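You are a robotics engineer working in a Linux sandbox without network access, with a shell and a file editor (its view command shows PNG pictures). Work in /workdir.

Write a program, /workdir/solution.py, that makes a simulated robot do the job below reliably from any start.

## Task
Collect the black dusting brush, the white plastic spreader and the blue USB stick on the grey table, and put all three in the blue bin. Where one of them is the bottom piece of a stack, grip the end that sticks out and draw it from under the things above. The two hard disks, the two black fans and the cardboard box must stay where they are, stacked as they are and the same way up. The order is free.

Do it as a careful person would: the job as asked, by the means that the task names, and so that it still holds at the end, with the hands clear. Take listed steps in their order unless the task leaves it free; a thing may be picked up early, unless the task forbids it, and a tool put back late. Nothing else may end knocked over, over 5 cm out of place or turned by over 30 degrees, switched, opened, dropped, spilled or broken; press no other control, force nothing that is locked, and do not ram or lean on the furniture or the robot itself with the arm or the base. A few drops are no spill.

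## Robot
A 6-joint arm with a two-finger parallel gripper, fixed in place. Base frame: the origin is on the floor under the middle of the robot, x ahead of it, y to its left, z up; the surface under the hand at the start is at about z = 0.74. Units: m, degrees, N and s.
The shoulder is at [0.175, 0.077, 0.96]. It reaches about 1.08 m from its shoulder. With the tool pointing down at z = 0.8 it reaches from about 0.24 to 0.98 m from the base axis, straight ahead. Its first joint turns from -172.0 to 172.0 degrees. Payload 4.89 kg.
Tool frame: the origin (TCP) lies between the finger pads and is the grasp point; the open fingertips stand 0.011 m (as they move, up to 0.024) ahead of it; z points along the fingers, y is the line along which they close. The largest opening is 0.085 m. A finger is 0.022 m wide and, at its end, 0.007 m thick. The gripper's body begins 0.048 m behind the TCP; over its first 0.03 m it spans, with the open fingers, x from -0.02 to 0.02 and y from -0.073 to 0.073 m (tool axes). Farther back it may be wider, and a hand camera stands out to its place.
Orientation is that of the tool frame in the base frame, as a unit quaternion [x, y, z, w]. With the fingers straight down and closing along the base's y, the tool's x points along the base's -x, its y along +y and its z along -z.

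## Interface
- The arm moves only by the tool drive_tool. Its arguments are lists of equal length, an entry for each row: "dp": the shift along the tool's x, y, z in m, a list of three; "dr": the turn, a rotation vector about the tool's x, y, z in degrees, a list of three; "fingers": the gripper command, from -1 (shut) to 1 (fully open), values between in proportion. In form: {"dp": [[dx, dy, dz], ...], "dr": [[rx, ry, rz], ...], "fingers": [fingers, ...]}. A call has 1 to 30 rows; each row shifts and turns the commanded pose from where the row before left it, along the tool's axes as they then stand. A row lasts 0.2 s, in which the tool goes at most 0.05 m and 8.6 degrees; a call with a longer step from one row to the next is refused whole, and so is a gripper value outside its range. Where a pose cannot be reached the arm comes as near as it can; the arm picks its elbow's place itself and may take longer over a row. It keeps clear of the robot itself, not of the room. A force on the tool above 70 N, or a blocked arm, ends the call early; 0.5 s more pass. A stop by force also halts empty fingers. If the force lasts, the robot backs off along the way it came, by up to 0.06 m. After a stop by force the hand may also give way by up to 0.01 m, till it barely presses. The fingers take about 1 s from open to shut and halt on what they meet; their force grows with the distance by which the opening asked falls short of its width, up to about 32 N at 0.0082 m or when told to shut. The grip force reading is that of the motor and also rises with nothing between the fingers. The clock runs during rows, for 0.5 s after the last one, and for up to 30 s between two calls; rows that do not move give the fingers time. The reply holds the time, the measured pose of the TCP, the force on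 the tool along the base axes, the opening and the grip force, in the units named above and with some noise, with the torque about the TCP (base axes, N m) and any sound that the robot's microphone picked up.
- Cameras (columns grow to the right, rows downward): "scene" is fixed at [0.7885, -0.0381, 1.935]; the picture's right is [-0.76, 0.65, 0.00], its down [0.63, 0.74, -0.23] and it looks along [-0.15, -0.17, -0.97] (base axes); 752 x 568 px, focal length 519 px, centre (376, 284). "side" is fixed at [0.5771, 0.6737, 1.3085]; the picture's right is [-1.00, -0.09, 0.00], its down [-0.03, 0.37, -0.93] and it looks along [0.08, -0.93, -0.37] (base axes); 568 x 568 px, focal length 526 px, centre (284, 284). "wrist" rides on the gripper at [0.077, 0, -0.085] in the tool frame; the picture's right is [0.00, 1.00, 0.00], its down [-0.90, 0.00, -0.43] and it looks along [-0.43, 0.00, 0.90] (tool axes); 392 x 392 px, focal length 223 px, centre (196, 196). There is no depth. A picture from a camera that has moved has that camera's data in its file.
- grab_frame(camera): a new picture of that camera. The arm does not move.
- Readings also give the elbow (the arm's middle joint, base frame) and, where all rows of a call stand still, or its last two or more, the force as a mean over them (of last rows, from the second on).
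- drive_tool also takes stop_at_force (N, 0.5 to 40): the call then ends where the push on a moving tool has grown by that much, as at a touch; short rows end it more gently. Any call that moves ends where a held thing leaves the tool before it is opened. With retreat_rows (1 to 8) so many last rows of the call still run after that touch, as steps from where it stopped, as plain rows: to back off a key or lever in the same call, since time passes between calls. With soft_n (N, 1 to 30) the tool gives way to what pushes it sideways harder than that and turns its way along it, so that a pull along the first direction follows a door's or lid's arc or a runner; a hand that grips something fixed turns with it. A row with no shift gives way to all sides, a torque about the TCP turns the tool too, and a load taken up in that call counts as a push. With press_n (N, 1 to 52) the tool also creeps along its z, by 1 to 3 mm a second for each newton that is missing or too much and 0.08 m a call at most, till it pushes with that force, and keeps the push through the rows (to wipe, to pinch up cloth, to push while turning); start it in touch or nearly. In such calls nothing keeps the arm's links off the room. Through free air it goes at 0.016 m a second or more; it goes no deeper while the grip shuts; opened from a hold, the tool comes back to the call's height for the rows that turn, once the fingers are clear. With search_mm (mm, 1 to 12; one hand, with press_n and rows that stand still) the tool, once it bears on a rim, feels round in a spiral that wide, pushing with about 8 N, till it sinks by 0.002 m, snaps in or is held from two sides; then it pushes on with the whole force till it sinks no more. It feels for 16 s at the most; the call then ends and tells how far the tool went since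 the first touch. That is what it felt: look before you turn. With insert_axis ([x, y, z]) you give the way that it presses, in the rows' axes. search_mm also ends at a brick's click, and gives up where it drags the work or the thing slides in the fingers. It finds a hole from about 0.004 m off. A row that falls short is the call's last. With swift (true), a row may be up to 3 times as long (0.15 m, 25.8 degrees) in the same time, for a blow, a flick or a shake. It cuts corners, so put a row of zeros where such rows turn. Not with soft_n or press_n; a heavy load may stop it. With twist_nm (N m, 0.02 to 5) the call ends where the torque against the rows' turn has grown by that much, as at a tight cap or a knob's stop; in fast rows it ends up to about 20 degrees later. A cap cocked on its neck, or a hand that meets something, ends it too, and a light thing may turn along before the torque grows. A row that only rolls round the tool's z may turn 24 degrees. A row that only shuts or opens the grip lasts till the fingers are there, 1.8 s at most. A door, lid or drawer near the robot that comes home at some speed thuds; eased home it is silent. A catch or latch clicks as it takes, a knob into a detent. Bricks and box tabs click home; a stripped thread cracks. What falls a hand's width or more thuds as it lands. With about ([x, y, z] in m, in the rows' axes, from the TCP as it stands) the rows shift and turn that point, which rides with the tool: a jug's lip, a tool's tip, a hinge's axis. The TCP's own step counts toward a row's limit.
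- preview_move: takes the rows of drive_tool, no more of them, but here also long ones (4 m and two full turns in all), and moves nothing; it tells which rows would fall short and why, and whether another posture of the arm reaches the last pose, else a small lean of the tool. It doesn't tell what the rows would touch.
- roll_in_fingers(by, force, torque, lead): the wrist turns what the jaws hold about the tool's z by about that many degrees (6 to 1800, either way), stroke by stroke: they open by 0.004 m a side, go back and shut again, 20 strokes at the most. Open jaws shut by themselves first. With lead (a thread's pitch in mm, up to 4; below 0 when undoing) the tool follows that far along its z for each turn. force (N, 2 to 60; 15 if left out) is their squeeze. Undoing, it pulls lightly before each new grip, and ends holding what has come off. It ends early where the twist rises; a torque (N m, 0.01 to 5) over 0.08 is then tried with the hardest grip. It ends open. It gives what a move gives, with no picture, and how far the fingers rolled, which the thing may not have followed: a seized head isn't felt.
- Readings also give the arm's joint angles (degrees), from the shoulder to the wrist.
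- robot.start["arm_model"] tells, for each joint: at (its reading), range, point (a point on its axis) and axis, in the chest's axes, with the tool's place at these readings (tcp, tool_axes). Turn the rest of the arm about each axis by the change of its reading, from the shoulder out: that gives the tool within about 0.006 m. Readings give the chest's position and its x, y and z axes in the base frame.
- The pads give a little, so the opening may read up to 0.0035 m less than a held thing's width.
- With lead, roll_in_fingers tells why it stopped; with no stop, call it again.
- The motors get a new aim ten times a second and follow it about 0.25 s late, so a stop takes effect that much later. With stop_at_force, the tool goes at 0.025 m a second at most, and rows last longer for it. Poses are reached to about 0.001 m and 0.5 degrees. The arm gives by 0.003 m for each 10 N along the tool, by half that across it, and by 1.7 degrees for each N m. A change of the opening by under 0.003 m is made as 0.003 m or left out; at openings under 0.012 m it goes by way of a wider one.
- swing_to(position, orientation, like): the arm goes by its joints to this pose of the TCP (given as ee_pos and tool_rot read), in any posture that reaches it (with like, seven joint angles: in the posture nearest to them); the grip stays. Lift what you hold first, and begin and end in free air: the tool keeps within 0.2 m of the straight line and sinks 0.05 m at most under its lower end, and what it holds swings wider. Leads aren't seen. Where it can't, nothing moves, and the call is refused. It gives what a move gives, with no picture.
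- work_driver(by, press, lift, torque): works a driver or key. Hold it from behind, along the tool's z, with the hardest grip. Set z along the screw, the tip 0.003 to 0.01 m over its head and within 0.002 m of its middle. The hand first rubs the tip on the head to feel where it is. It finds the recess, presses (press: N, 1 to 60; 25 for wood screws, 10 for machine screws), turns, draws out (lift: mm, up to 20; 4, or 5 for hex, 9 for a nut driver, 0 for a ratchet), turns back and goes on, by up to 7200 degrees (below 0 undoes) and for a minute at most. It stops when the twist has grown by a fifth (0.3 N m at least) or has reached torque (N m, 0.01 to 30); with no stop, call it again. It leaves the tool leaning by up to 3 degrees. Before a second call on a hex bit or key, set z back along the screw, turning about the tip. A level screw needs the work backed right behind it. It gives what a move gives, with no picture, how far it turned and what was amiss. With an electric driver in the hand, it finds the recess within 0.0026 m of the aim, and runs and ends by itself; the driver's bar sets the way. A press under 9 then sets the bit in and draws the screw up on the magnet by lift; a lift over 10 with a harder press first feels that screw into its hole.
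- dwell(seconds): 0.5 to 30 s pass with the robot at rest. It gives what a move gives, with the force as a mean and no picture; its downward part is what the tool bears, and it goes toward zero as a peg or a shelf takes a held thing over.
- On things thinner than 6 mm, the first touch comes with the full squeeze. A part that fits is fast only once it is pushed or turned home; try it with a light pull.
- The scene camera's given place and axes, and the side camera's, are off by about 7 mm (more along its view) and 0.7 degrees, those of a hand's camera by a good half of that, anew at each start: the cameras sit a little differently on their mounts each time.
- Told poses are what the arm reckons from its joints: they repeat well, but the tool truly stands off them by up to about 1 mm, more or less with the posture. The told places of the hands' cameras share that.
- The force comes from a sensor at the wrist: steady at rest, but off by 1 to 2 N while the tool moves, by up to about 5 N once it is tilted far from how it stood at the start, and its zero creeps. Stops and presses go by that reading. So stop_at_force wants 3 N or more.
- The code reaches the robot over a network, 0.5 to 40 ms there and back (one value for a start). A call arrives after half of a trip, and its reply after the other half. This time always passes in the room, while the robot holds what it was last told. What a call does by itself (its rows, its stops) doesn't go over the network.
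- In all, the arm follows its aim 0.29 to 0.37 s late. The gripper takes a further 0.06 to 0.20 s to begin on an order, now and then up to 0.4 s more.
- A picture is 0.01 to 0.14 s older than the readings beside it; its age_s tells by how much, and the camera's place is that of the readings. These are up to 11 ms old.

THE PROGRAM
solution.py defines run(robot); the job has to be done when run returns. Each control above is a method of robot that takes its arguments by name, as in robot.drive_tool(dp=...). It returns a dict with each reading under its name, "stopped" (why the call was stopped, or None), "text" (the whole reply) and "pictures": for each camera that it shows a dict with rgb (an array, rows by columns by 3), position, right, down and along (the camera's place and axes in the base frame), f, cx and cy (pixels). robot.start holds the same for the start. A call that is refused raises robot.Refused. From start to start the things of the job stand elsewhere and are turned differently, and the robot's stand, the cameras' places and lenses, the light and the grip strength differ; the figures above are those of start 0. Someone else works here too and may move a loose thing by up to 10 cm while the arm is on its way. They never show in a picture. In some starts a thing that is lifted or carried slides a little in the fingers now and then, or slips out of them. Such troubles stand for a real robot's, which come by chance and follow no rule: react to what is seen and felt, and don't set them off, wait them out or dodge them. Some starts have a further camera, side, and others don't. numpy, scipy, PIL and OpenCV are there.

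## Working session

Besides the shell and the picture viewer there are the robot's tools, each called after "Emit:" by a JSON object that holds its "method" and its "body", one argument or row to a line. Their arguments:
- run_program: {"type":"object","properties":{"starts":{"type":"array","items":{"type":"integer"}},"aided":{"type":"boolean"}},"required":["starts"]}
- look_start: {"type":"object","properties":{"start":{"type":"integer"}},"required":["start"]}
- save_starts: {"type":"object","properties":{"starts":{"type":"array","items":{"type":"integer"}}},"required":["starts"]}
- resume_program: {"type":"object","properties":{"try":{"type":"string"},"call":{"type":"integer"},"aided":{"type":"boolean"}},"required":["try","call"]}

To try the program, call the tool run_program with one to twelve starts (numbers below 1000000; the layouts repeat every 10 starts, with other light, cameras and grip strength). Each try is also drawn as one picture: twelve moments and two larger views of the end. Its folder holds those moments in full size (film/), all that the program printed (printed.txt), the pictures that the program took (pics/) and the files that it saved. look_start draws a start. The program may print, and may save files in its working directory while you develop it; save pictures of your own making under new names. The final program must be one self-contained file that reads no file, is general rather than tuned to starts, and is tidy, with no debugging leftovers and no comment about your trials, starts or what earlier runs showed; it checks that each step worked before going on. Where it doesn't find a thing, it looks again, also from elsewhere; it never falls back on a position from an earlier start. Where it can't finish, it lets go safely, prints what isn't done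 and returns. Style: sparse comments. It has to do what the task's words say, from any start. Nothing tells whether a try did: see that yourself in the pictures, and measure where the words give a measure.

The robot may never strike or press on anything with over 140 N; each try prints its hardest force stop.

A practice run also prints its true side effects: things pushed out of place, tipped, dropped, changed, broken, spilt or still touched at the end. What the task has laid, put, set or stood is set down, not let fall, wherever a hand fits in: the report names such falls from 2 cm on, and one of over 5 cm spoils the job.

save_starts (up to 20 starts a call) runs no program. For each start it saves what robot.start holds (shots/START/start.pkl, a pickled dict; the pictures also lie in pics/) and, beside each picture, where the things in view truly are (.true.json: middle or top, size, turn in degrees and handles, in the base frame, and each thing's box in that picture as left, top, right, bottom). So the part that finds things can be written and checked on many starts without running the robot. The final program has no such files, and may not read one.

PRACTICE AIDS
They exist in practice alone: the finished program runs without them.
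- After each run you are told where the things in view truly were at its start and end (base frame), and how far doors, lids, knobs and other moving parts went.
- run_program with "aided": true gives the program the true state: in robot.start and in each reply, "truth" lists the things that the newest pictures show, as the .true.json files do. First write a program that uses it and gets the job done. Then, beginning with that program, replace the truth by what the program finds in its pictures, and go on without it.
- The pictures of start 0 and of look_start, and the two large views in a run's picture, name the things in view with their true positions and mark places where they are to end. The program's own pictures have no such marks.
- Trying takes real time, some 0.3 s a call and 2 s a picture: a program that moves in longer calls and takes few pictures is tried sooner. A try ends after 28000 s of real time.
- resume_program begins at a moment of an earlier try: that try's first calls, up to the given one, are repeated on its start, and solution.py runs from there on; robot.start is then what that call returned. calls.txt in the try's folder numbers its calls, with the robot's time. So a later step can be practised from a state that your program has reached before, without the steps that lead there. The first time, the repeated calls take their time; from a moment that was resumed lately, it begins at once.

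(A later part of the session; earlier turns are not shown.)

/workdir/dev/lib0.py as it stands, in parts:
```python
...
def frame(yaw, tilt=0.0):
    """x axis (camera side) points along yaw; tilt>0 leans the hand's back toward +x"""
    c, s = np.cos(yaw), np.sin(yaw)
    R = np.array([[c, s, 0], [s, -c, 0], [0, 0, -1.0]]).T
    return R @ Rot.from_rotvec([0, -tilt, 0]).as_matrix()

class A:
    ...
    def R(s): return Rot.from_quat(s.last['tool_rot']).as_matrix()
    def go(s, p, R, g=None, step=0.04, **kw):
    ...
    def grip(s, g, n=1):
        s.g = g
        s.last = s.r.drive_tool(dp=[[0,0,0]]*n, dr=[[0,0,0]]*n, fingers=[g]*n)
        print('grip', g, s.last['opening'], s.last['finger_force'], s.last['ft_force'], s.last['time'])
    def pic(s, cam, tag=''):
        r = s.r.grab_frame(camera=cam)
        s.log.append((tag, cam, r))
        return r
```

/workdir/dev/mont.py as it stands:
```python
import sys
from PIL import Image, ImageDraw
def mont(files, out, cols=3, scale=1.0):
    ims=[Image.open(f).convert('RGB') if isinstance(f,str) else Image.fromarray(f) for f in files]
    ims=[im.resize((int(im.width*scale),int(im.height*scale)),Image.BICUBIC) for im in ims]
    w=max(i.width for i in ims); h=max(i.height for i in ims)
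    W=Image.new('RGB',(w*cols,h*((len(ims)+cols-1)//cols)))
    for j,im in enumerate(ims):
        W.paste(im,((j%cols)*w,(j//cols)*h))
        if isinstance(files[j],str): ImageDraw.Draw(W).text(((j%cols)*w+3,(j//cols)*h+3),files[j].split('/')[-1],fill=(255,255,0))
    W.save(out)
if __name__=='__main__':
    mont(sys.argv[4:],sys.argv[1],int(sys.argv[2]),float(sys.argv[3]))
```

View /tmp/m_a.png

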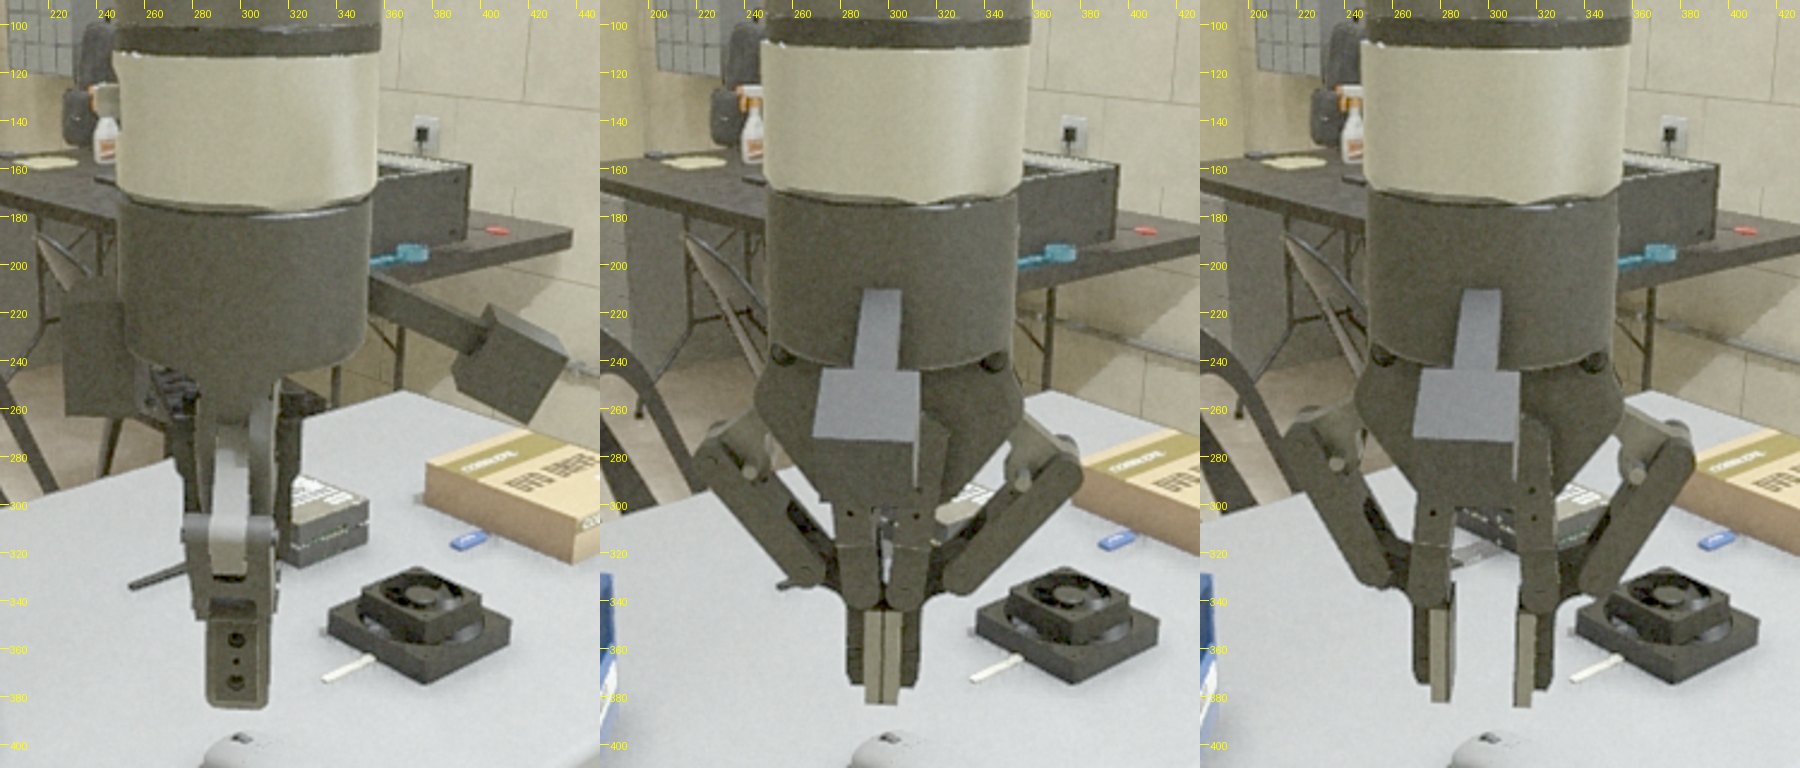

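View /tmp/m_b.png

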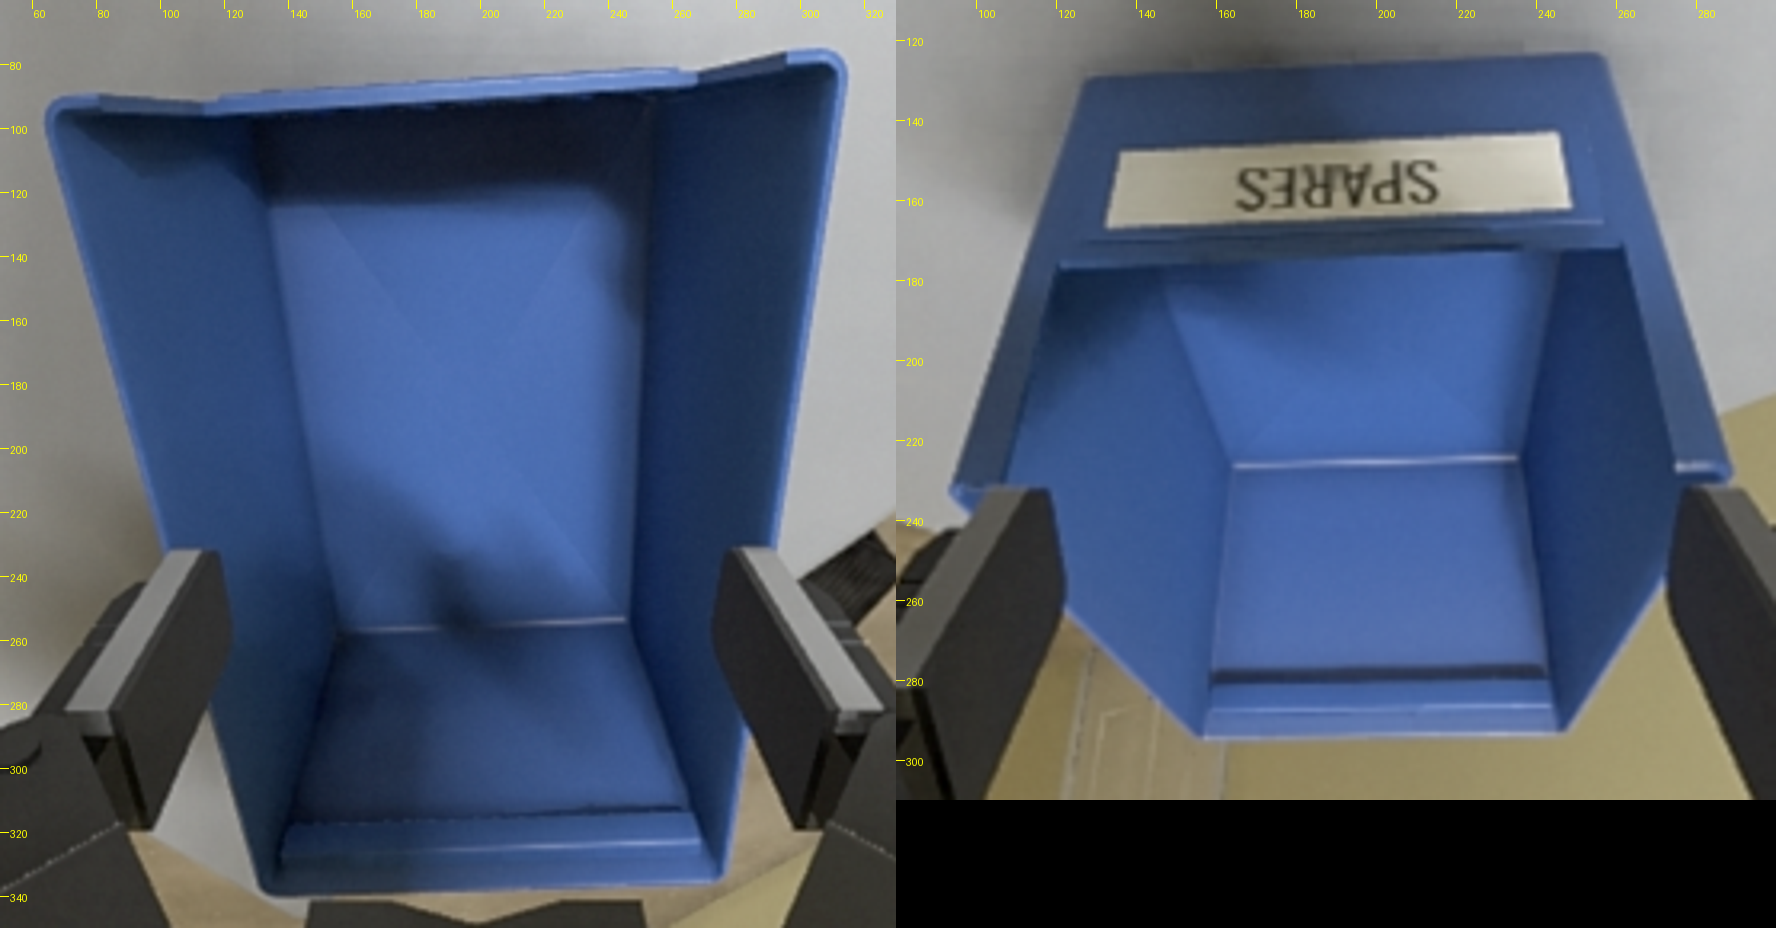

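```bash
cd /workdir; python3 - <<'EOF'
import json,numpy as np
P='/workdir/runs/002_start0/pics/'
def cam(n): 
    c=json.load(open(P+n+'.json')); return {k:np.array(v) for k,v in c.items()}
def ray(c,u,v): return c['along']+c['right']*(u-c['cx'])/c['f']+c['down']*(v-c['cy'])/c['f']
c=cam('050_side')
def ony(u,v,y=.3):
    d=ray(c,u,v); return c['position']+d*(y-c['position'][1])/d[1]
def px(X,Y,k,x0): return (X-600*k)/2.4+x0, Y/2.4+90
print('x/z of shut hand, side on')
for n,(X,Y) in dict(tipL=(208,705),tipR=(268,705),camA=(568,358),camB=(528,424),camC=(452,378),camD=(490,305),stalk=(370,275),bodyL=(122,330),bodyR=(366,330),bodyLlow=(135,360),neckL=(185,385),neckR=(305,380),flL=(117,60),flR=(378,60),blobL=(63,410),blobL2=(63,300)).items():
    print(n,np.round(ony(*px(X,Y,0,200))-[.6,.3,1.1],4))
print('shut, face on')
for n,(X,Y) in dict(tip=(880,703),kL=(693,462),kR=(1083,472),kLtop=(712,425),kRtop=(1060,432),lowL=(800,585),lowR=(965,592),fL=(846,680),fR=(920,680),bodyL=(755,400),bodyR=(1024,400)).items():
    print(n,np.round(ony(*px(X,Y,1,180),y=.305)-[.6,.3,1.1],4))
print('21mm')
for n,(X,Y) in dict(tipL=(1440,703),kL=(1284,435),kR=(1696,455),lowL=(1365,580),lowR=(1580,590),fL=(1413,680),fR=(1553,680)).items():
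    print(n,np.round(ony(*px(X,Y,2,180),y=.305)-[.6,.3,1.1],4))
a,b=cam('042_wrist'),cam('044_wrist')
def tri(pa,pb):
    ua=(pa[0]/3.2+50,pa[1]/3.2+60); ub=((pb[0]-896)/4+80,pb[1]/4+110)
    A=np.zeros((3,3));B=np.zeros(3)
    for c,u in((a,ua),(b,ub)):
        d=ray(c,*u); d/=np.linalg.norm(d); M=np.eye(3)-np.outer(d,d); A+=M;B+=M@c['position']
    return np.linalg.solve(A,B)
yaw=np.radians(-87); R=np.array([[np.cos(yaw),np.sin(yaw),0],[-np.sin(yaw),np.cos(yaw),0],[0,0,1]])
def loc(p): return np.round(R@(p-[.955,-.114,.74]),4)
for n,(pa,pb) in dict(frontTopL=((50,100),(950,490)),frontTopR=((845,55),(1732,470)),retL=((100,103),(1003,487)),retR=((786,58),(1677,468)),lowL=((205,113),(1060,265)),lowR=((697,84),(1623,247)),
   backTopL=((262,893),(1202,740)),backTopR=((722,880),(1565,733)),floorBL=((340,632),(1232,466)),floorBR=((628,620),(1520,458)),ledgeL=((284,858),(1208,713)),ledgeR=((700,842),(1550,706)),ledgeLlow=((290,825),(1212,683))).items():
    print(n,loc(tri(pa,pb)))
def onz(c,u,v,z):
    d=ray(c,u,v); return c['position']+d*(z-c['position'][2])/d[2]
for n,pb in dict(baseL=(1087,78),baseR=(1603,53)).items(): print(n,loc(onz(b,(pb[0]-896)/4+80,pb[1]/4+110,.74)))
EOF
```

```text
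x/z of shut hand, side on
tipL [ 0.0091  0.     -0.0289]
tipR [-0.0116  0.     -0.0277]
camA [-0.0993  0.      0.0987]
camB [-0.0895  0.      0.0773]
camC [-0.0654  0.      0.0915]
camD [-0.0749  0.      0.1145]
stalk [-0.039   0.      0.1228]
bodyL [0.036 0.    0.104]
bodyR [-0.0387  0.      0.1059]
bodyLlow [0.0321 0.     0.0945]
neckL [0.0165 0.     0.0868]
neckR [-0.0207  0.      0.0895]
flL [0.0356 0.     0.1835]
flR [-0.0383  0.      0.1839]
blobL [0.0555 0.     0.0773]
blobL2 [0.054  0.     0.1131]
shut, face on
tip [ 0.0005  0.005  -0.0245]
kL [0.061  0.005  0.0613]
kR [-0.0618  0.005   0.0624]
kLtop [0.0543 0.005  0.0741]
kRtop [-0.054   0.005   0.0754]
lowL [0.0272 0.005  0.0191]
lowR [-0.0268  0.005   0.0191]
fL [ 0.0121  0.005  -0.0161]
fR [-0.0129  0.005  -0.0147]
bodyL [0.0404 0.005  0.0828]
bodyR [-0.0425  0.005   0.0854]
21mm
tipL [ 0.0142  0.005  -0.0252]
kL [0.0635 0.005  0.0704]
kR [-0.0654  0.005   0.0682]
lowL [0.0388 0.005  0.0204]
lowR [-0.0316  0.005   0.02  ]
fL [ 0.0233  0.005  -0.0167]
fR [-0.0239  0.005  -0.0141]
frontTopL [ 0.0699 -0.1142  0.1223]
frontTopR [-0.0726 -0.1137  0.1223]
retL [ 0.0609 -0.1131  0.1216]
retR [-0.0628 -0.1138  0.1216]
lowL [ 0.0612 -0.1104  0.0659]
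lowR [-0.063  -0.1104  0.0667]
backTopL [0.0687 0.1081 0.1255]
backTopR [-0.0728  0.112   0.1237]
floorBL [0.0649 0.1075 0.0075]
floorBR [-0.067   0.1075  0.0074]
ledgeL [0.0655 0.1067 0.1155]
ledgeR [-0.0677  0.1062  0.1151]
ledgeLlow [0.0654 0.106  0.1044]
baseL [ 0.0673 -0.1089  0.    ]
baseR [-0.0694 -0.1092  0.    ]
```

```bash
cd /workdir; cat dev/lib0.py > solution.py; cat >> solution.py <<'EOF'

def show(r, names):
    for t in r['truth']:
        if t['name'] in names: print('    ', t['name'], t['centre'], t['yaw'], t['tilt'], t['foot_top_z'])

def run(robot):
    a = A(robot)
    T = {t['name']: t for t in robot.start['truth']}
    for n, off, draw, others in [('paste spreader', .015, .045, ['large case fan', 'small case fan']), ('dusting brush', .025, .025, ['yellow-tagged hard disk']), ('usb stick', .008, .015, ['boxed dvd drive'])]:
        c = np.array(T[n]['centre']); yaw = np.radians(T[n]['yaw']) + np.pi
        d = np.array([np.cos(yaw), np.sin(yaw), 0])
        R = frame(yaw)
        g = c + d * off; g[2] = .74
        a.go(g + [0, 0, .15], R, g=-.15)
        a.go(g + [0, 0, .04], R); show(a.pic('wrist', n), [n] + others)
        a.go(g + [0, 0, .015], R, step=.002, stop_at_force=4); print(a.last['text'])
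        p = a.p + [0, 0, .0025]
        a.go(p, R)
        a.grip(-1); show(a.pic('wrist', n), [n] + others)
        for k in range(1, 4):
            a.go(p + d * draw * k / 3, R, step=.005)
            show(a.pic('wrist', n), [n] + others)
        a.go(p + d * draw + [0, 0, .1], R, step=.02)
        show(a.pic('wrist', n), [n] + others); a.pic('side', n)
        a.go(p + d * draw + [0, 0, .01], R, step=.02)
        a.go(p + d * draw - [0, 0, .01], R, step=.002, stop_at_force=4)
        a.grip(-.3); show(a.pic('wrist', n), [n] + others)
        a.go(p + d * draw + [0, 0, .07], R); a.pic('wrist', n)
        a.go(p + d * draw + [0, 0, .07], frame(yaw+np.pi/2)); a.pic('wrist', n)
        a.go(p + d * draw + [0, 0, .15], R)
    pickle.dump(a.log, open('log.pkl', 'wb'))
EOF
```

```text
(no output)
```

Emit:
{"method": "run_program", "body": {
  "starts": [0],
  "aided": true
}}

```text
start 0: the program ran to its end; ended at 81 s after 75 calls; force stops 0; side effects: none; picture: runs/003_start0/film.png
truly, at the start (base frame, m): dusting brush middle [0.692, -0.467, 0.744], turned -135.0 degrees; blue spares bin middle [0.955, -0.114, 0.802], turned -87.0 degrees; paste spreader middle [0.53, -0.29, 0.743], turned -135.0 degrees; usb stick middle [0.403, -0.559, 0.744], turned -135.0 degrees; white-tagged hard disk middle [0.601, -0.559, 0.779], turned -135.0 degrees; yellow-tagged hard disk middle [0.601, -0.558, 0.753], turned -135.0 degrees; large case fan middle [0.474, -0.346, 0.753], turned -135.0 degrees; small case fan middle [0.474, -0.347, 0.776], turned -135.0 degrees; boxed dvd drive middle [0.318, -0.643, 0.767], turned -135.0 degrees; small fan rotor middle [0.474, -0.347, 0.777], turned to 0.0 degrees (shut 0.0, open 360.0); large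 fan rotor middle [0.474, -0.346, 0.754], turned to 0.0 degrees (shut 0.0, open 360.0)
truly, at the end (base frame, m): dusting brush middle [0.697, -0.445, 0.744], turned -135.0 degrees; blue spares bin middle [0.955, -0.114, 0.802], turned -87.0 degrees; paste spreader middle [0.567, -0.251, 0.742], turned -134.0 degrees; usb stick middle [0.414, -0.548, 0.744], turned -135.0 degrees; white-tagged hard disk middle [0.601, -0.559, 0.779], turned -135.0 degrees; yellow-tagged hard disk middle [0.601, -0.558, 0.753], turned -135.0 degrees; large case fan middle [0.497, -0.325, 0.752], turned -134.0 degrees; small case fan middle [0.488, -0.325, 0.775], turned -132.0 degrees; boxed dvd drive middle [0.318, -0.643, 0.767], turned -135.0 degrees; small fan rotor middle [0.488, -0.325, 0.776], turned to -0.7 degrees (shut 0.0, open 360.0); large fan rotor middle [0.497, -0.325, 0.753], turned to -4.0 degrees (shut 0.0, open 360.0)
truly, parts that move: small fan rotor turns from 0 (shut) to 360 (open) degrees: 0 at the start, -0.7 to 0 on the way, -0.7 at the end; large fan rotor turns from 0 (shut) to 360 (open) degrees: 0 at the start, -4.1 to 0 on the way, -4 at the end
stopped in row 12: the force on the tool changed by as much as was asked; the commanded pose now lies on the row's line, as far along as the tool got
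go [ 0.409  -0.5535  0.7656] -> [0.4089, -0.5537, 0.7651] [-69.5, 39.2, 0.0, 96.9, 136.1, 90.1, 65.7] [0.6, 0.0, 0.7] 0.036 0.1 62.1
grip -1 0.018 32.4 [0.6, 0.0, 0.9] 63.6
     usb stick [0.403, -0.559, 0.745] -135.0 0 [0.74, 0.749]
     boxed dvd drive [0.318, -0.643, 0.767] -135.0 0 [0.74, 0.795]
go [ 0.4125 -0.55    0.7656] -> [0.4125, -0.5495, 0.7661] [-69.1, 38.9, 0.0, 97.2, 136.1, 90.1, 65.6] [-0.1, 0.2, 0.1] 0.018 31.5 64.8
     usb stick [0.407, -0.555, 0.745] -135.0 0 [0.741, 0.75]
     boxed dvd drive [0.318, -0.643, 0.767] -135.0 0 [0.74, 0.795]
go [ 0.4161 -0.5464  0.7656] -> [0.4159, -0.5468, 0.7658] [-68.9, 39.0, 0.0, 97.1, 135.9, 89.8, 66.2] [-0.4, -0.1, 0.1] 0.018 31.8 65.7
     usb stick [0.41, -0.552, 0.745] -135.0 0 [0.74, 0.75]
     boxed dvd drive [0.318, -0.643, 0.767] -135.0 0 [0.74, 0.795]
go [ 0.4196 -0.5429  0.7656] -> [0.4197, -0.5427, 0.7654] [-68.4, 38.9, 0.0, 97.4, 136.2, 89.9, 66.6] [0.1, 0.0, 0.5] 0.018 31.9 66.8
     usb stick [0.414, -0.548, 0.745] -135.0 0 [0.74, 0.749]
     boxed dvd drive [0.318, -0.643, 0.767] -135.0 0 [0.74, 0.795]
go [ 0.4196 -0.5429  0.8656] -> [0.4194, -0.5424, 0.8652] [-68.4, 30.1, 0.0, 94.1, 124.1, 89.9, 66.6] [0.3, 0.2, -0.1] 0.018 32.0 68.7
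     usb stick [0.414, -0.548, 0.844] -135.0 0 [0.84, 0.849]
     boxed dvd drive [0.318, -0.643, 0.767] -135.0 0 [0.74, 0.795]
go [ 0.4196 -0.5429  0.7756] -> [0.4195, -0.5439, 0.7757] [-68.4, 37.8, 0.0, 97.5, 135.6, 90.1, 66.6] [0.1, 0.0, 0.5] 0.018 32.0 70.4
stopped stopped in row 9: the force on the tool changed by as much as was asked; the commanded pose now lies on the row's line, as far along as the tool got
go [ 0.4196 -0.5429  0.7556] -> [0.4197, -0.5423, 0.7653] [-68.3, 38.8, 0.0, 97.8, 136.9, 90.1, 66.7] [0.3, 0.6, 1.1] 0.018 31.9 72.8
grip -0.3 0.0299 0.2 [0.3, 0.7, 0.6] 74.1
     usb stick [0.414, -0.548, 0.744] -135.0 0 [0.74, 0.749]
     boxed dvd drive [0.318, -0.643, 0.767] -135.0 0 [0.74, 0.795]
go [ 0.4196 -0.5429  0.8356] -> [0.4196, -0.5434, 0.8347] [-68.4, 32.6, 0.0, 95.2, 127.6, 89.8, 66.6] [0.2, 0.5, 0.1] 0.0299 0.0 75.2
go [ 0.4196 -0.5429  0.8356] -> [0.4197, -0.5434, 0.8362] [-68.4, 32.4, 0.0, 95.4, 127.9, 90.1, -23.2] [0.2, 0.2, 0.0] 0.0299 0.0 78.3
go [ 0.4196 -0.5429  0.9156] -> [0.4201, -0.5439, 0.9157] [-68.2, 26.7, 0.0, 91.0, 117.8, 90.3, 66.8] [0.2, 0.2, -0.4] 0.0299 0.1 81.4
```

```bash
cd /workdir; grep -v -E "^(chest|elbow|joint|tool_rot|wrist_t|time|ee_pos|finger_f|opening)" runs/003_start0/printed.txt | cut -c1-190 | head -90; python3 dev/mont.py /tmp/m_a.png 6 .8 $(ls runs/003_start0/pics/*wrist.png | sed -n 2,19p)
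```

```text
go [ 0.5406 -0.2794  0.89  ] -> [0.5404, -0.2799, 0.8893] [-44.1, 17.3, 0.0, 109.4, 126.4, 90.1, 90.8] [-0.1, 0.0, 0.4] 0.036 0.2 4.2
go [ 0.5406 -0.2794  0.78  ] -> [0.5411, -0.2794, 0.7801] [-44.1, 28.3, 0.0, 114.4, 142.9, 90.0, 90.9] [0.2, 0.2, 0.2] 0.036 0.1 5.5
     paste spreader [0.53, -0.29, 0.743] -135.0 0 [0.74, 0.745]
     large case fan [0.474, -0.346, 0.753] -135.0 1 [0.74, 0.766]
     small case fan [0.474, -0.347, 0.776] -135.0 1 [0.763, 0.789]
stopped stopped in row 11: the force on the tool changed by as much as was asked; the commanded pose now lies on the row's line, as far along as the tool got
go [ 0.5406 -0.2794  0.755 ] -> [0.5412, -0.2793, 0.7631] [-44.1, 30.4, 0.0, 114.7, 145.3, 90.0, 90.9] [0.3, -0.1, 1.4] 0.036 0.3 8.3
ft_force: [0.3, -0.1, 1.4]
stopped in row 11: the force on the tool changed by as much as was asked; the commanded pose now lies on the row's line, as far along as the tool got
go [ 0.5412 -0.2793  0.7656] -> [0.5411, -0.2791, 0.765] [-44.1, 30.3, 0.0, 114.3, 144.3, 90.0, 90.9] [-0.2, -0.1, 0.0] 0.036 0.1 9.2
grip -1 0.0081 31.6 [-0.2, 0.3, 0.2] 10.7
     paste spreader [0.53, -0.29, 0.743] -135.0 0 [0.74, 0.745]
     large case fan [0.474, -0.346, 0.753] -135.0 1 [0.74, 0.767]
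     small case fan [0.473, -0.347, 0.776] -135.0 1 [0.763, 0.789]
go [ 0.5518 -0.2687  0.7656] -> [0.5519, -0.2689, 0.7655] [-42.6, 30.5, 0.0, 114.0, 144.7, 89.8, 92.4] [-0.2, -0.5, 0.1] 0.0081 31.6 12.0
     paste spreader [0.541, -0.28, 0.743] -135.0 1 [0.74, 0.746]
     large case fan [0.484, -0.336, 0.754] -135.0 1 [0.74, 0.767]
     small case fan [0.484, -0.337, 0.776] -135.0 1 [0.763, 0.79]
go [ 0.5624 -0.2581  0.7656] -> [0.563, -0.2578, 0.766] [-41.0, 30.9, 0.0, 112.8, 143.4, 89.7, 94.4] [-0.2, 0.2, 0.1] 0.0081 32.0 13.6
     paste spreader [0.552, -0.269, 0.743] -135.0 1 [0.74, 0.746]
     large case fan [0.495, -0.325, 0.754] -135.0 1 [0.74, 0.767]
     small case fan [0.495, -0.326, 0.777] -135.0 1 [0.763, 0.79]
go [ 0.573  -0.2475  0.7656] -> [0.5726, -0.2473, 0.7651] [-39.3, 31.3, 0.0, 112.5, 143.9, 90.2, 95.6] [-0.5, -0.4, 0.1] 0.0081 31.0 14.9
     paste spreader [0.561, -0.259, 0.743] -135.0 1 [0.74, 0.745]
     large case fan [0.505, -0.315, 0.753] -134.0 1 [0.74, 0.767]
     small case fan [0.505, -0.315, 0.776] -134.0 1 [0.763, 0.79]
go [ 0.573  -0.2475  0.8656] -> [0.5732, -0.2476, 0.8659] [-39.3, 20.9, 0.0, 108.5, 129.2, 90.1, 95.7] [-0.1, 0.3, -0.5] 0.0081 31.1 16.8
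     paste spreader [0.562, -0.259, 0.843] -135.0 0 [0.841, 0.846]
     large case fan [0.497, -0.324, 0.752] -133.0 0 [0.74, 0.765]
     small case fan [0.488, -0.324, 0.775] -132.0 0 [0.763, 0.788]
go [ 0.573  -0.2475  0.7756] -> [0.5735, -0.2484, 0.7778] [-39.1, 30.0, 0.0, 111.8, 141.8, 90.6, 95.8] [0.4, -0.1, 5.4] 0.0081 32.3 18.6
stopped stopped in row 5: the force on the tool changed by as much as was asked; the commanded pose now lies on the row's line, as far along as the tool got
go [ 0.573  -0.2475  0.7556] -> [0.5734, -0.2483, 0.7737] [-39.2, 30.5, 0.0, 111.9, 142.4, 90.5, 95.8] [-0.4, -0.2, 1.4] 0.0081 31.8 20.1
grip -0.3 0.0299 0.1 [-0.1, 0.3, 0.5] 21.4
     paste spreader [0.565, -0.253, 0.755] -134.0 18 [0.74, 0.77]
     large case fan [0.497, -0.325, 0.752] -134.0 0 [0.74, 0.765]
     small case fan [0.488, -0.325, 0.775] -132.0 0 [0.763, 0.788]
go [ 0.573  -0.2475  0.8356] -> [0.5732, -0.247, 0.8354] [-39.3, 23.7, 0.0, 110.2, 134.0, 90.0, 95.6] [-0.4, 0.1, -0.4] 0.0299 0.1 22.5
go [ 0.573  -0.2475  0.8356] -> [0.5734, -0.2469, 0.8356] [-39.3, 23.7, 0.0, 110.2, 133.9, 89.9, 5.8] [0.2, -0.2, -0.1] 0.0299 0.0 25.6
go [ 0.573  -0.2475  0.9156] -> [0.5731, -0.2476, 0.9161] [-39.4, 16.8, 0.0, 105.3, 121.8, 89.8, 95.7] [0.3, 0.3, -0.1] 0.0299 0.1 28.8
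go [ 0.7097 -0.4493  0.89  ] -> [0.7092, -0.4498, 0.8899] [-44.5, 46.1, 0.0, 62.1, 108.0, 89.9, 90.6] [0.0, 1.0, 0.1] 0.036 0.1 30.9
go [ 0.7097 -0.4493  0.78  ] -> [0.7102, -0.4497, 0.7808] [-44.5, 52.8, 0.0, 66.9, 119.7, 89.9, 90.7] [0.0, 0.2, 0.7] 0.036 0.1 32.2
     dusting brush [0.692, -0.467, 0.744] -135.0 0 [0.74, 0.748]
     yellow-tagged hard disk [0.601, -0.558, 0.753] -135.0 89 [0.738, 0.767]
stopped stopped in row 12: the force on the tool changed by as much as was asked; the commanded pose now lies on the row's line, as far along as the tool got
go [ 0.7097 -0.4493  0.755 ] -> [0.7101, -0.4496, 0.763] [-44.4, 54.0, 0.0, 67.5, 121.7, 90.1, 90.4] [-0.1, 0.2, 1.3] 0.036 0.4 35.1
ft_force: [-0.1, 0.2, 1.3]
stopped in row 12: the force on the tool changed by as much as was asked; the commanded pose now lies on the row's line, as far along as the tool got
go [ 0.7101 -0.4496  0.7655] -> [0.7099, -0.4495, 0.7652] [-44.4, 53.8, 0.0, 67.6, 121.7, 90.2, 90.5] [0.3, 0.4, 0.4] 0.036 0.1 36.0
grip -1 0.0212 31.9 [0.1, 0.4, 0.7] 37.3
     dusting brush [0.692, -0.467, 0.744] -135.0 0 [0.74, 0.748]
     yellow-tagged hard disk [0.601, -0.558, 0.753] -135.0 89 [0.738, 0.767]
go [ 0.716  -0.4437  0.7655] -> [0.716, -0.4437, 0.7657] [-43.8, 54.2, 0.0, 66.5, 120.5, 90.0, 91.4] [-0.1, -0.2, 0.2] 0.0212 32.1 38.4
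     dusting brush [0.698, -0.461, 0.744] -135.0 1 [0.74, 0.749]
     yellow-tagged hard disk [0.601, -0.558, 0.753] -135.0 89 [0.738, 0.767]
go [ 0.7219 -0.4378  0.7655] -> [0.7222, -0.4382, 0.7654] [-43.2, 54.3, 0.0, 66.6, 121.1, 89.9, 91.9] [0.0, 0.1, 0.0] 0.0212 31.8 39.5
     dusting brush [0.704, -0.456, 0.744] -135.0 0 [0.74, 0.748]
     yellow-tagged hard disk [0.601, -0.558, 0.753] -135.0 89 [0.738, 0.767]
go [ 0.7278 -0.4319  0.7655] -> [0.7278, -0.4319, 0.7654] [-42.6, 54.6, 0.0, 65.8, 120.1, 89.9, 92.0] [-0.6, -0.2, 0.3] 0.0212 32.1 40.6
     dusting brush [0.71, -0.45, 0.744] -135.0 1 [0.74, 0.749]
     yellow-tagged hard disk [0.601, -0.558, 0.753] -135.0 89 [0.738, 0.767]
go [ 0.7278 -0.4319  0.8655] -> [0.7272, -0.4313, 0.866] [-42.6, 48.0, 0.0, 62.3, 110.2, 89.9, 92.5] [-0.4, 0.5, -0.5] 0.0212 31.9 42.6
     dusting brush [0.709, -0.449, 0.845] -135.0 0 [0.84, 0.849]
     yellow-tagged hard disk [0.601, -0.558, 0.753] -135.0 89 [0.738, 0.767]
stopped stopped in row 5: the held thing left the tool; the commanded pose is now the measured one
go [ 0.7278 -0.4319  0.7755] -> [0.7276, -0.4321, 0.776] [-42.5, 53.7, 0.0, 66.0, 119.9, 90.4, 92.7] [0.2, 0.1, 0.6] 0.0 25.5 44.1
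stopped stopped in row 5: the force on the tool changed by as much as was asked; the commanded pose now lies on the row's line, as far along as the tool got
go [ 0.7278 -0.4319  0.7555] -> [0.7277, -0.4319, 0.7722] [-42.5, 54.0, 0.0, 66.1, 120.4, 90.4, 92.7] [-0.1, 0.2, 1.6] 0.0 25.8 45.6
grip -0.3 0.0299 0.1 [-0.1, -0.1, 1.0] 47.1
     dusting brush [0.697, -0.445, 0.744] -135.0 0 [0.74, 0.748]
     yellow-tagged hard disk [0.601, -0.558, 0.753] -135.0 89 [0.738, 0.767]
go [ 0.7278 -0.4319  0.8355] -> [0.7281, -0.4322, 0.8351] [-42.6, 50.0, 0.0, 63.5, 113.2, 89.9, 92.5] [0.1, 0.0, -0.3] 0.0299 0.1 48.3
go [ 0.7278 -0.4319  0.8355] -> [0.728, -0.4322, 0.8352] [-42.5, 50.0, 0.0, 63.5, 113.4, 90.2, 2.3] [-0.1, 0.4, -0.2] 0.0299 0.1 51.4
go [ 0.7278 -0.4319  0.9155] -> [0.7278, -0.4321, 0.9162] [-42.6, 45.6, 0.0, 59.1, 105.0, 90.0, 92.3] [0.5, 0.3, 0.1] 0.0299 0.1 54.5
go [ 0.4087 -0.5533  0.89  ] -> [0.4082, -0.5536, 0.8886] [-69.7, 28.8, 0.0, 92.3, 120.9, 89.7, 65.1] [0.5, 0.3, 0.1] 0.036 0.0 57.0
go [ 0.4087 -0.5533  0.78  ] -> [0.4088, -0.5535, 0.7802] [-69.6, 37.8, 0.0, 96.5, 134.1, 89.9, 65.2] [0.5, 0.2, 0.5] 0.036 0.1 58.3
     usb stick [0.403, -0.559, 0.744] -135.0 0 [0.74, 0.749]
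     boxed dvd drive [0.318, -0.643, 0.767] -135.0 0 [0.74, 0.795]
stopped stopped in row 12: the force on the tool changed by as much as was asked; the commanded pose now lies on the row's line, as far along as the tool got
go [ 0.4087 -0.5533  0.755 ] -> [0.409, -0.5535, 0.7631] [-69.6, 39.4, 0.0, 96.9, 136.3, 90.1, 65.6] [0.1, 0.6, 1.1] 0.036 0.1 61.2
ft_force: [0.1, 0.6, 1.1]
stopped in row 12: the force on the tool changed by as much as was asked; the commanded pose now lies on the row's line, as far along as the tool got
go [ 0.409  -0.5535  0.7656] -> [0.4089, -0.5537, 0.7651] [-69.5, 39.2, 0.0, 96.9, 136.1, 90.1, 65.7] [0.6, 0.0, 0.7] 0.036 0.1 62.1
grip -1 0.018 32.4 [0.6, 0.0, 0.9] 63.6
     usb stick [0.403, -0.559, 0.745] -135.0 0 [0.74, 0.749]
     boxed dvd drive [0.318, -0.643, 0.767] -135.0 0 [0.74, 0.795]
go [ 0.4125 -0.55    0.7656] -> [0.4125, -0.5495, 0.7661] [-69.1, 38.9, 0.0, 97.2, 136.1, 90.1, 65.6] [-0.1, 0.2, 0.1] 0.018 31.5 64.8
     usb stick [0.407, -0.555, 0.745] -135.0 0 [0.741, 0.75]
     boxed dvd drive [0.318, -0.643, 0.767] -135.0 0 [0.74, 0.795]
go [ 0.4161 -0.5464  0.7656] -> [0.4159, -0.5468, 0.7658] [-68.9, 39.0, 0.0, 97.1, 135.9, 89.8, 66.2] [-0.4, -0.1, 0.1] 0.018 31.8 65.7
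```

View /tmp/m_a.png

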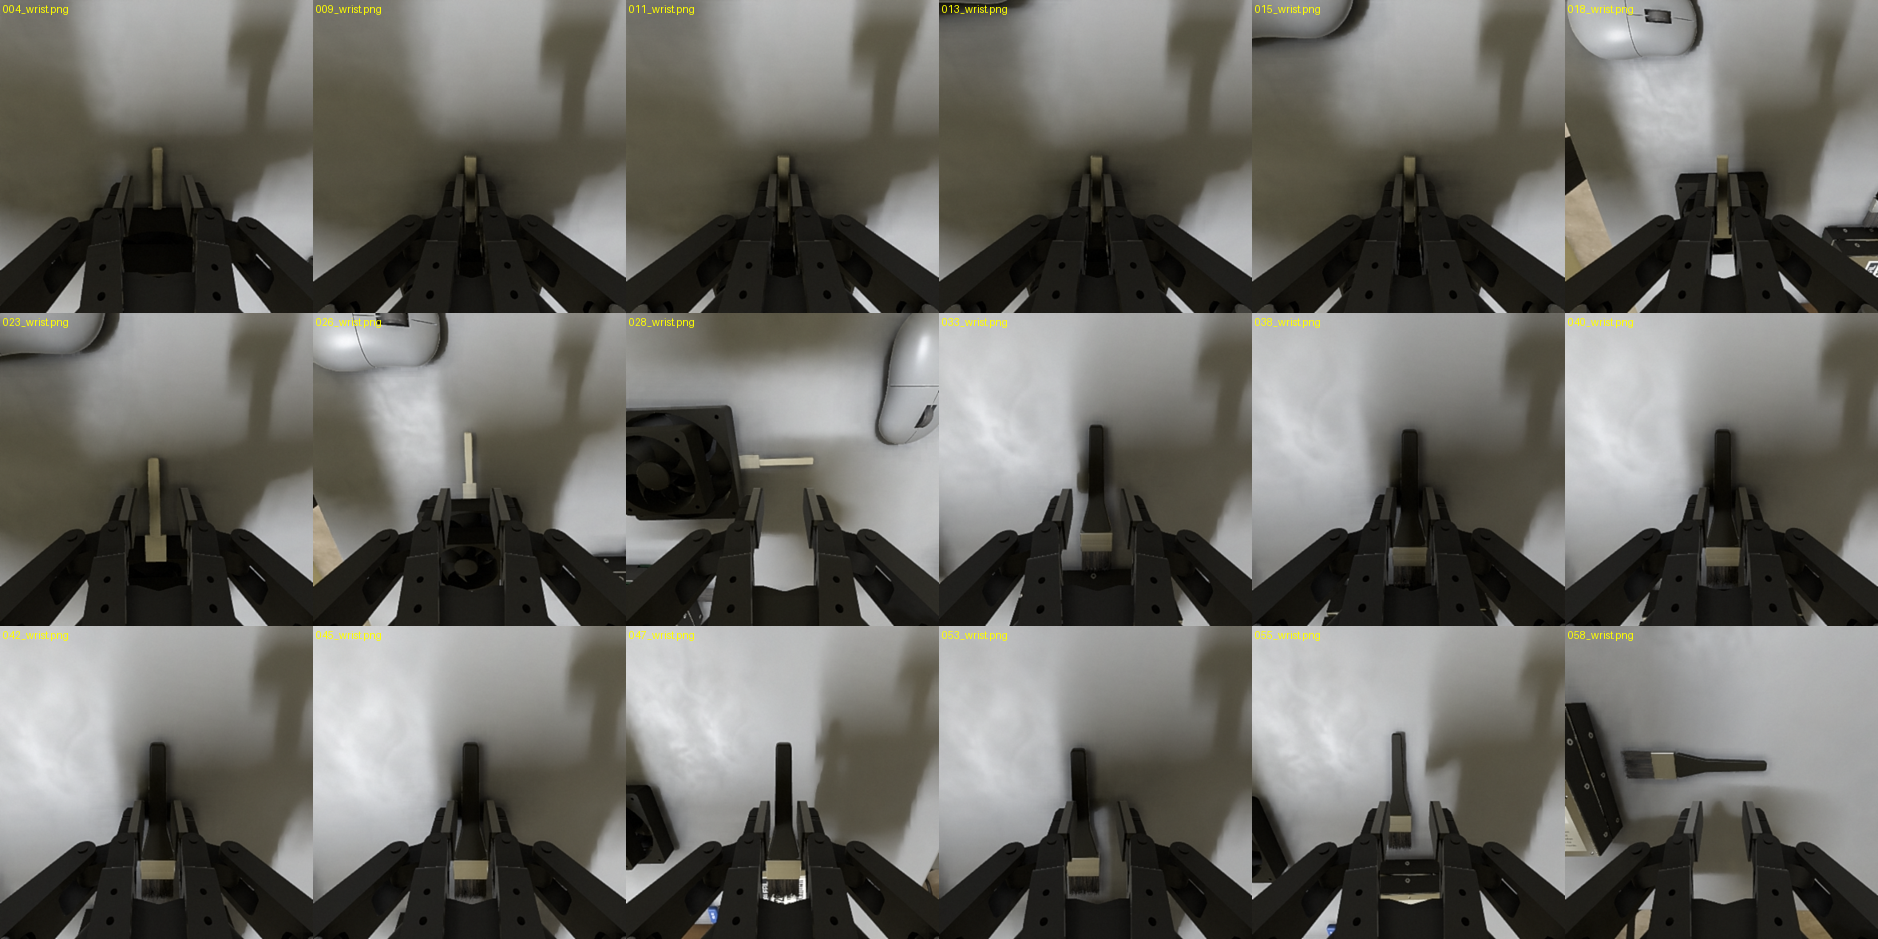

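```bash
cd /workdir; python3 - <<'EOF'
import pickle
keys={tuple(pickle.load(open(f'shots/{i}/start.pkl','rb'))['ee_pos']):i for i in range(20)}
src=open('dev/lib0.py').read()+f'''
KEYS={keys!r}
'''+'''
def show(r, names):
    print('   ', [(t['name'][:7], t['centre'], t['yaw'], t['tilt']) for t in r['truth'] if t['name'] in names])

def run(robot):
    a = A(robot)
    v = KEYS[tuple(robot.start['ee_pos'])]
    T = {t['name']: t for t in robot.start['truth']}
    n = 'paste spreader'; names = [n, 'large case fan', 'small case fan']
    c = np.array(T[n]['centre']); yaw = np.radians(T[n]['yaw']) + np.pi
    d = np.array([np.cos(yaw), np.sin(yaw), 0])
    R = frame(yaw)
    g = c + d * .015; g[2] = .74
    a.go(g + [0, 0, .25], frame(np.pi*.6), g=-.15)
    a.go(g + [0, 0, .04], R); show(a.pic('wrist', n), names)
    a.go(g + [0, 0, .015], R, step=.002, stop_at_force=4)
    p = a.p + [0, 0, .002]
    a.go(p, R)
    a.grip(-1)
    tip = c - d * .041; tip[2] = .74
    def pitched(deg):
        Q = Rot.from_rotvec(np.cross(d, [0, 0, 1]) * np.radians(deg)).as_matrix()
        return tip + Q @ (p - tip), Q @ R
    pitch, step, up = {0: (4, .005, 0), 1: (8, .005, 0), 2: (14, .005, 0), 3: (0, .045, 0), 4: (8, .045, 0), 5: (0, .005, .005), 6: (4, .045, 0), 7: (0, .1, 0)}[v]
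    print('VARIANT', pitch, step, up)
    p1, R1 = pitched(pitch); p1 = p1 + [0, 0, up]
    a.go(p1, R1, step=.003); show(a.pic('wrist', n), names)
    if step < .05:
        a.go(p1 + d * .04, R1, step=step)
    else:
        a.last = robot.drive_tool(dp=[[.06, 0, 0], [0, 0, 0]], dr=[[0, 0, 0]] * 2, fingers=[-1, -1], swift=True)
    show(a.pic('wrist', n), names); a.pic('side')
'''
open('solution.py','w').write(src)
EOF
```

```text
(no output)
```

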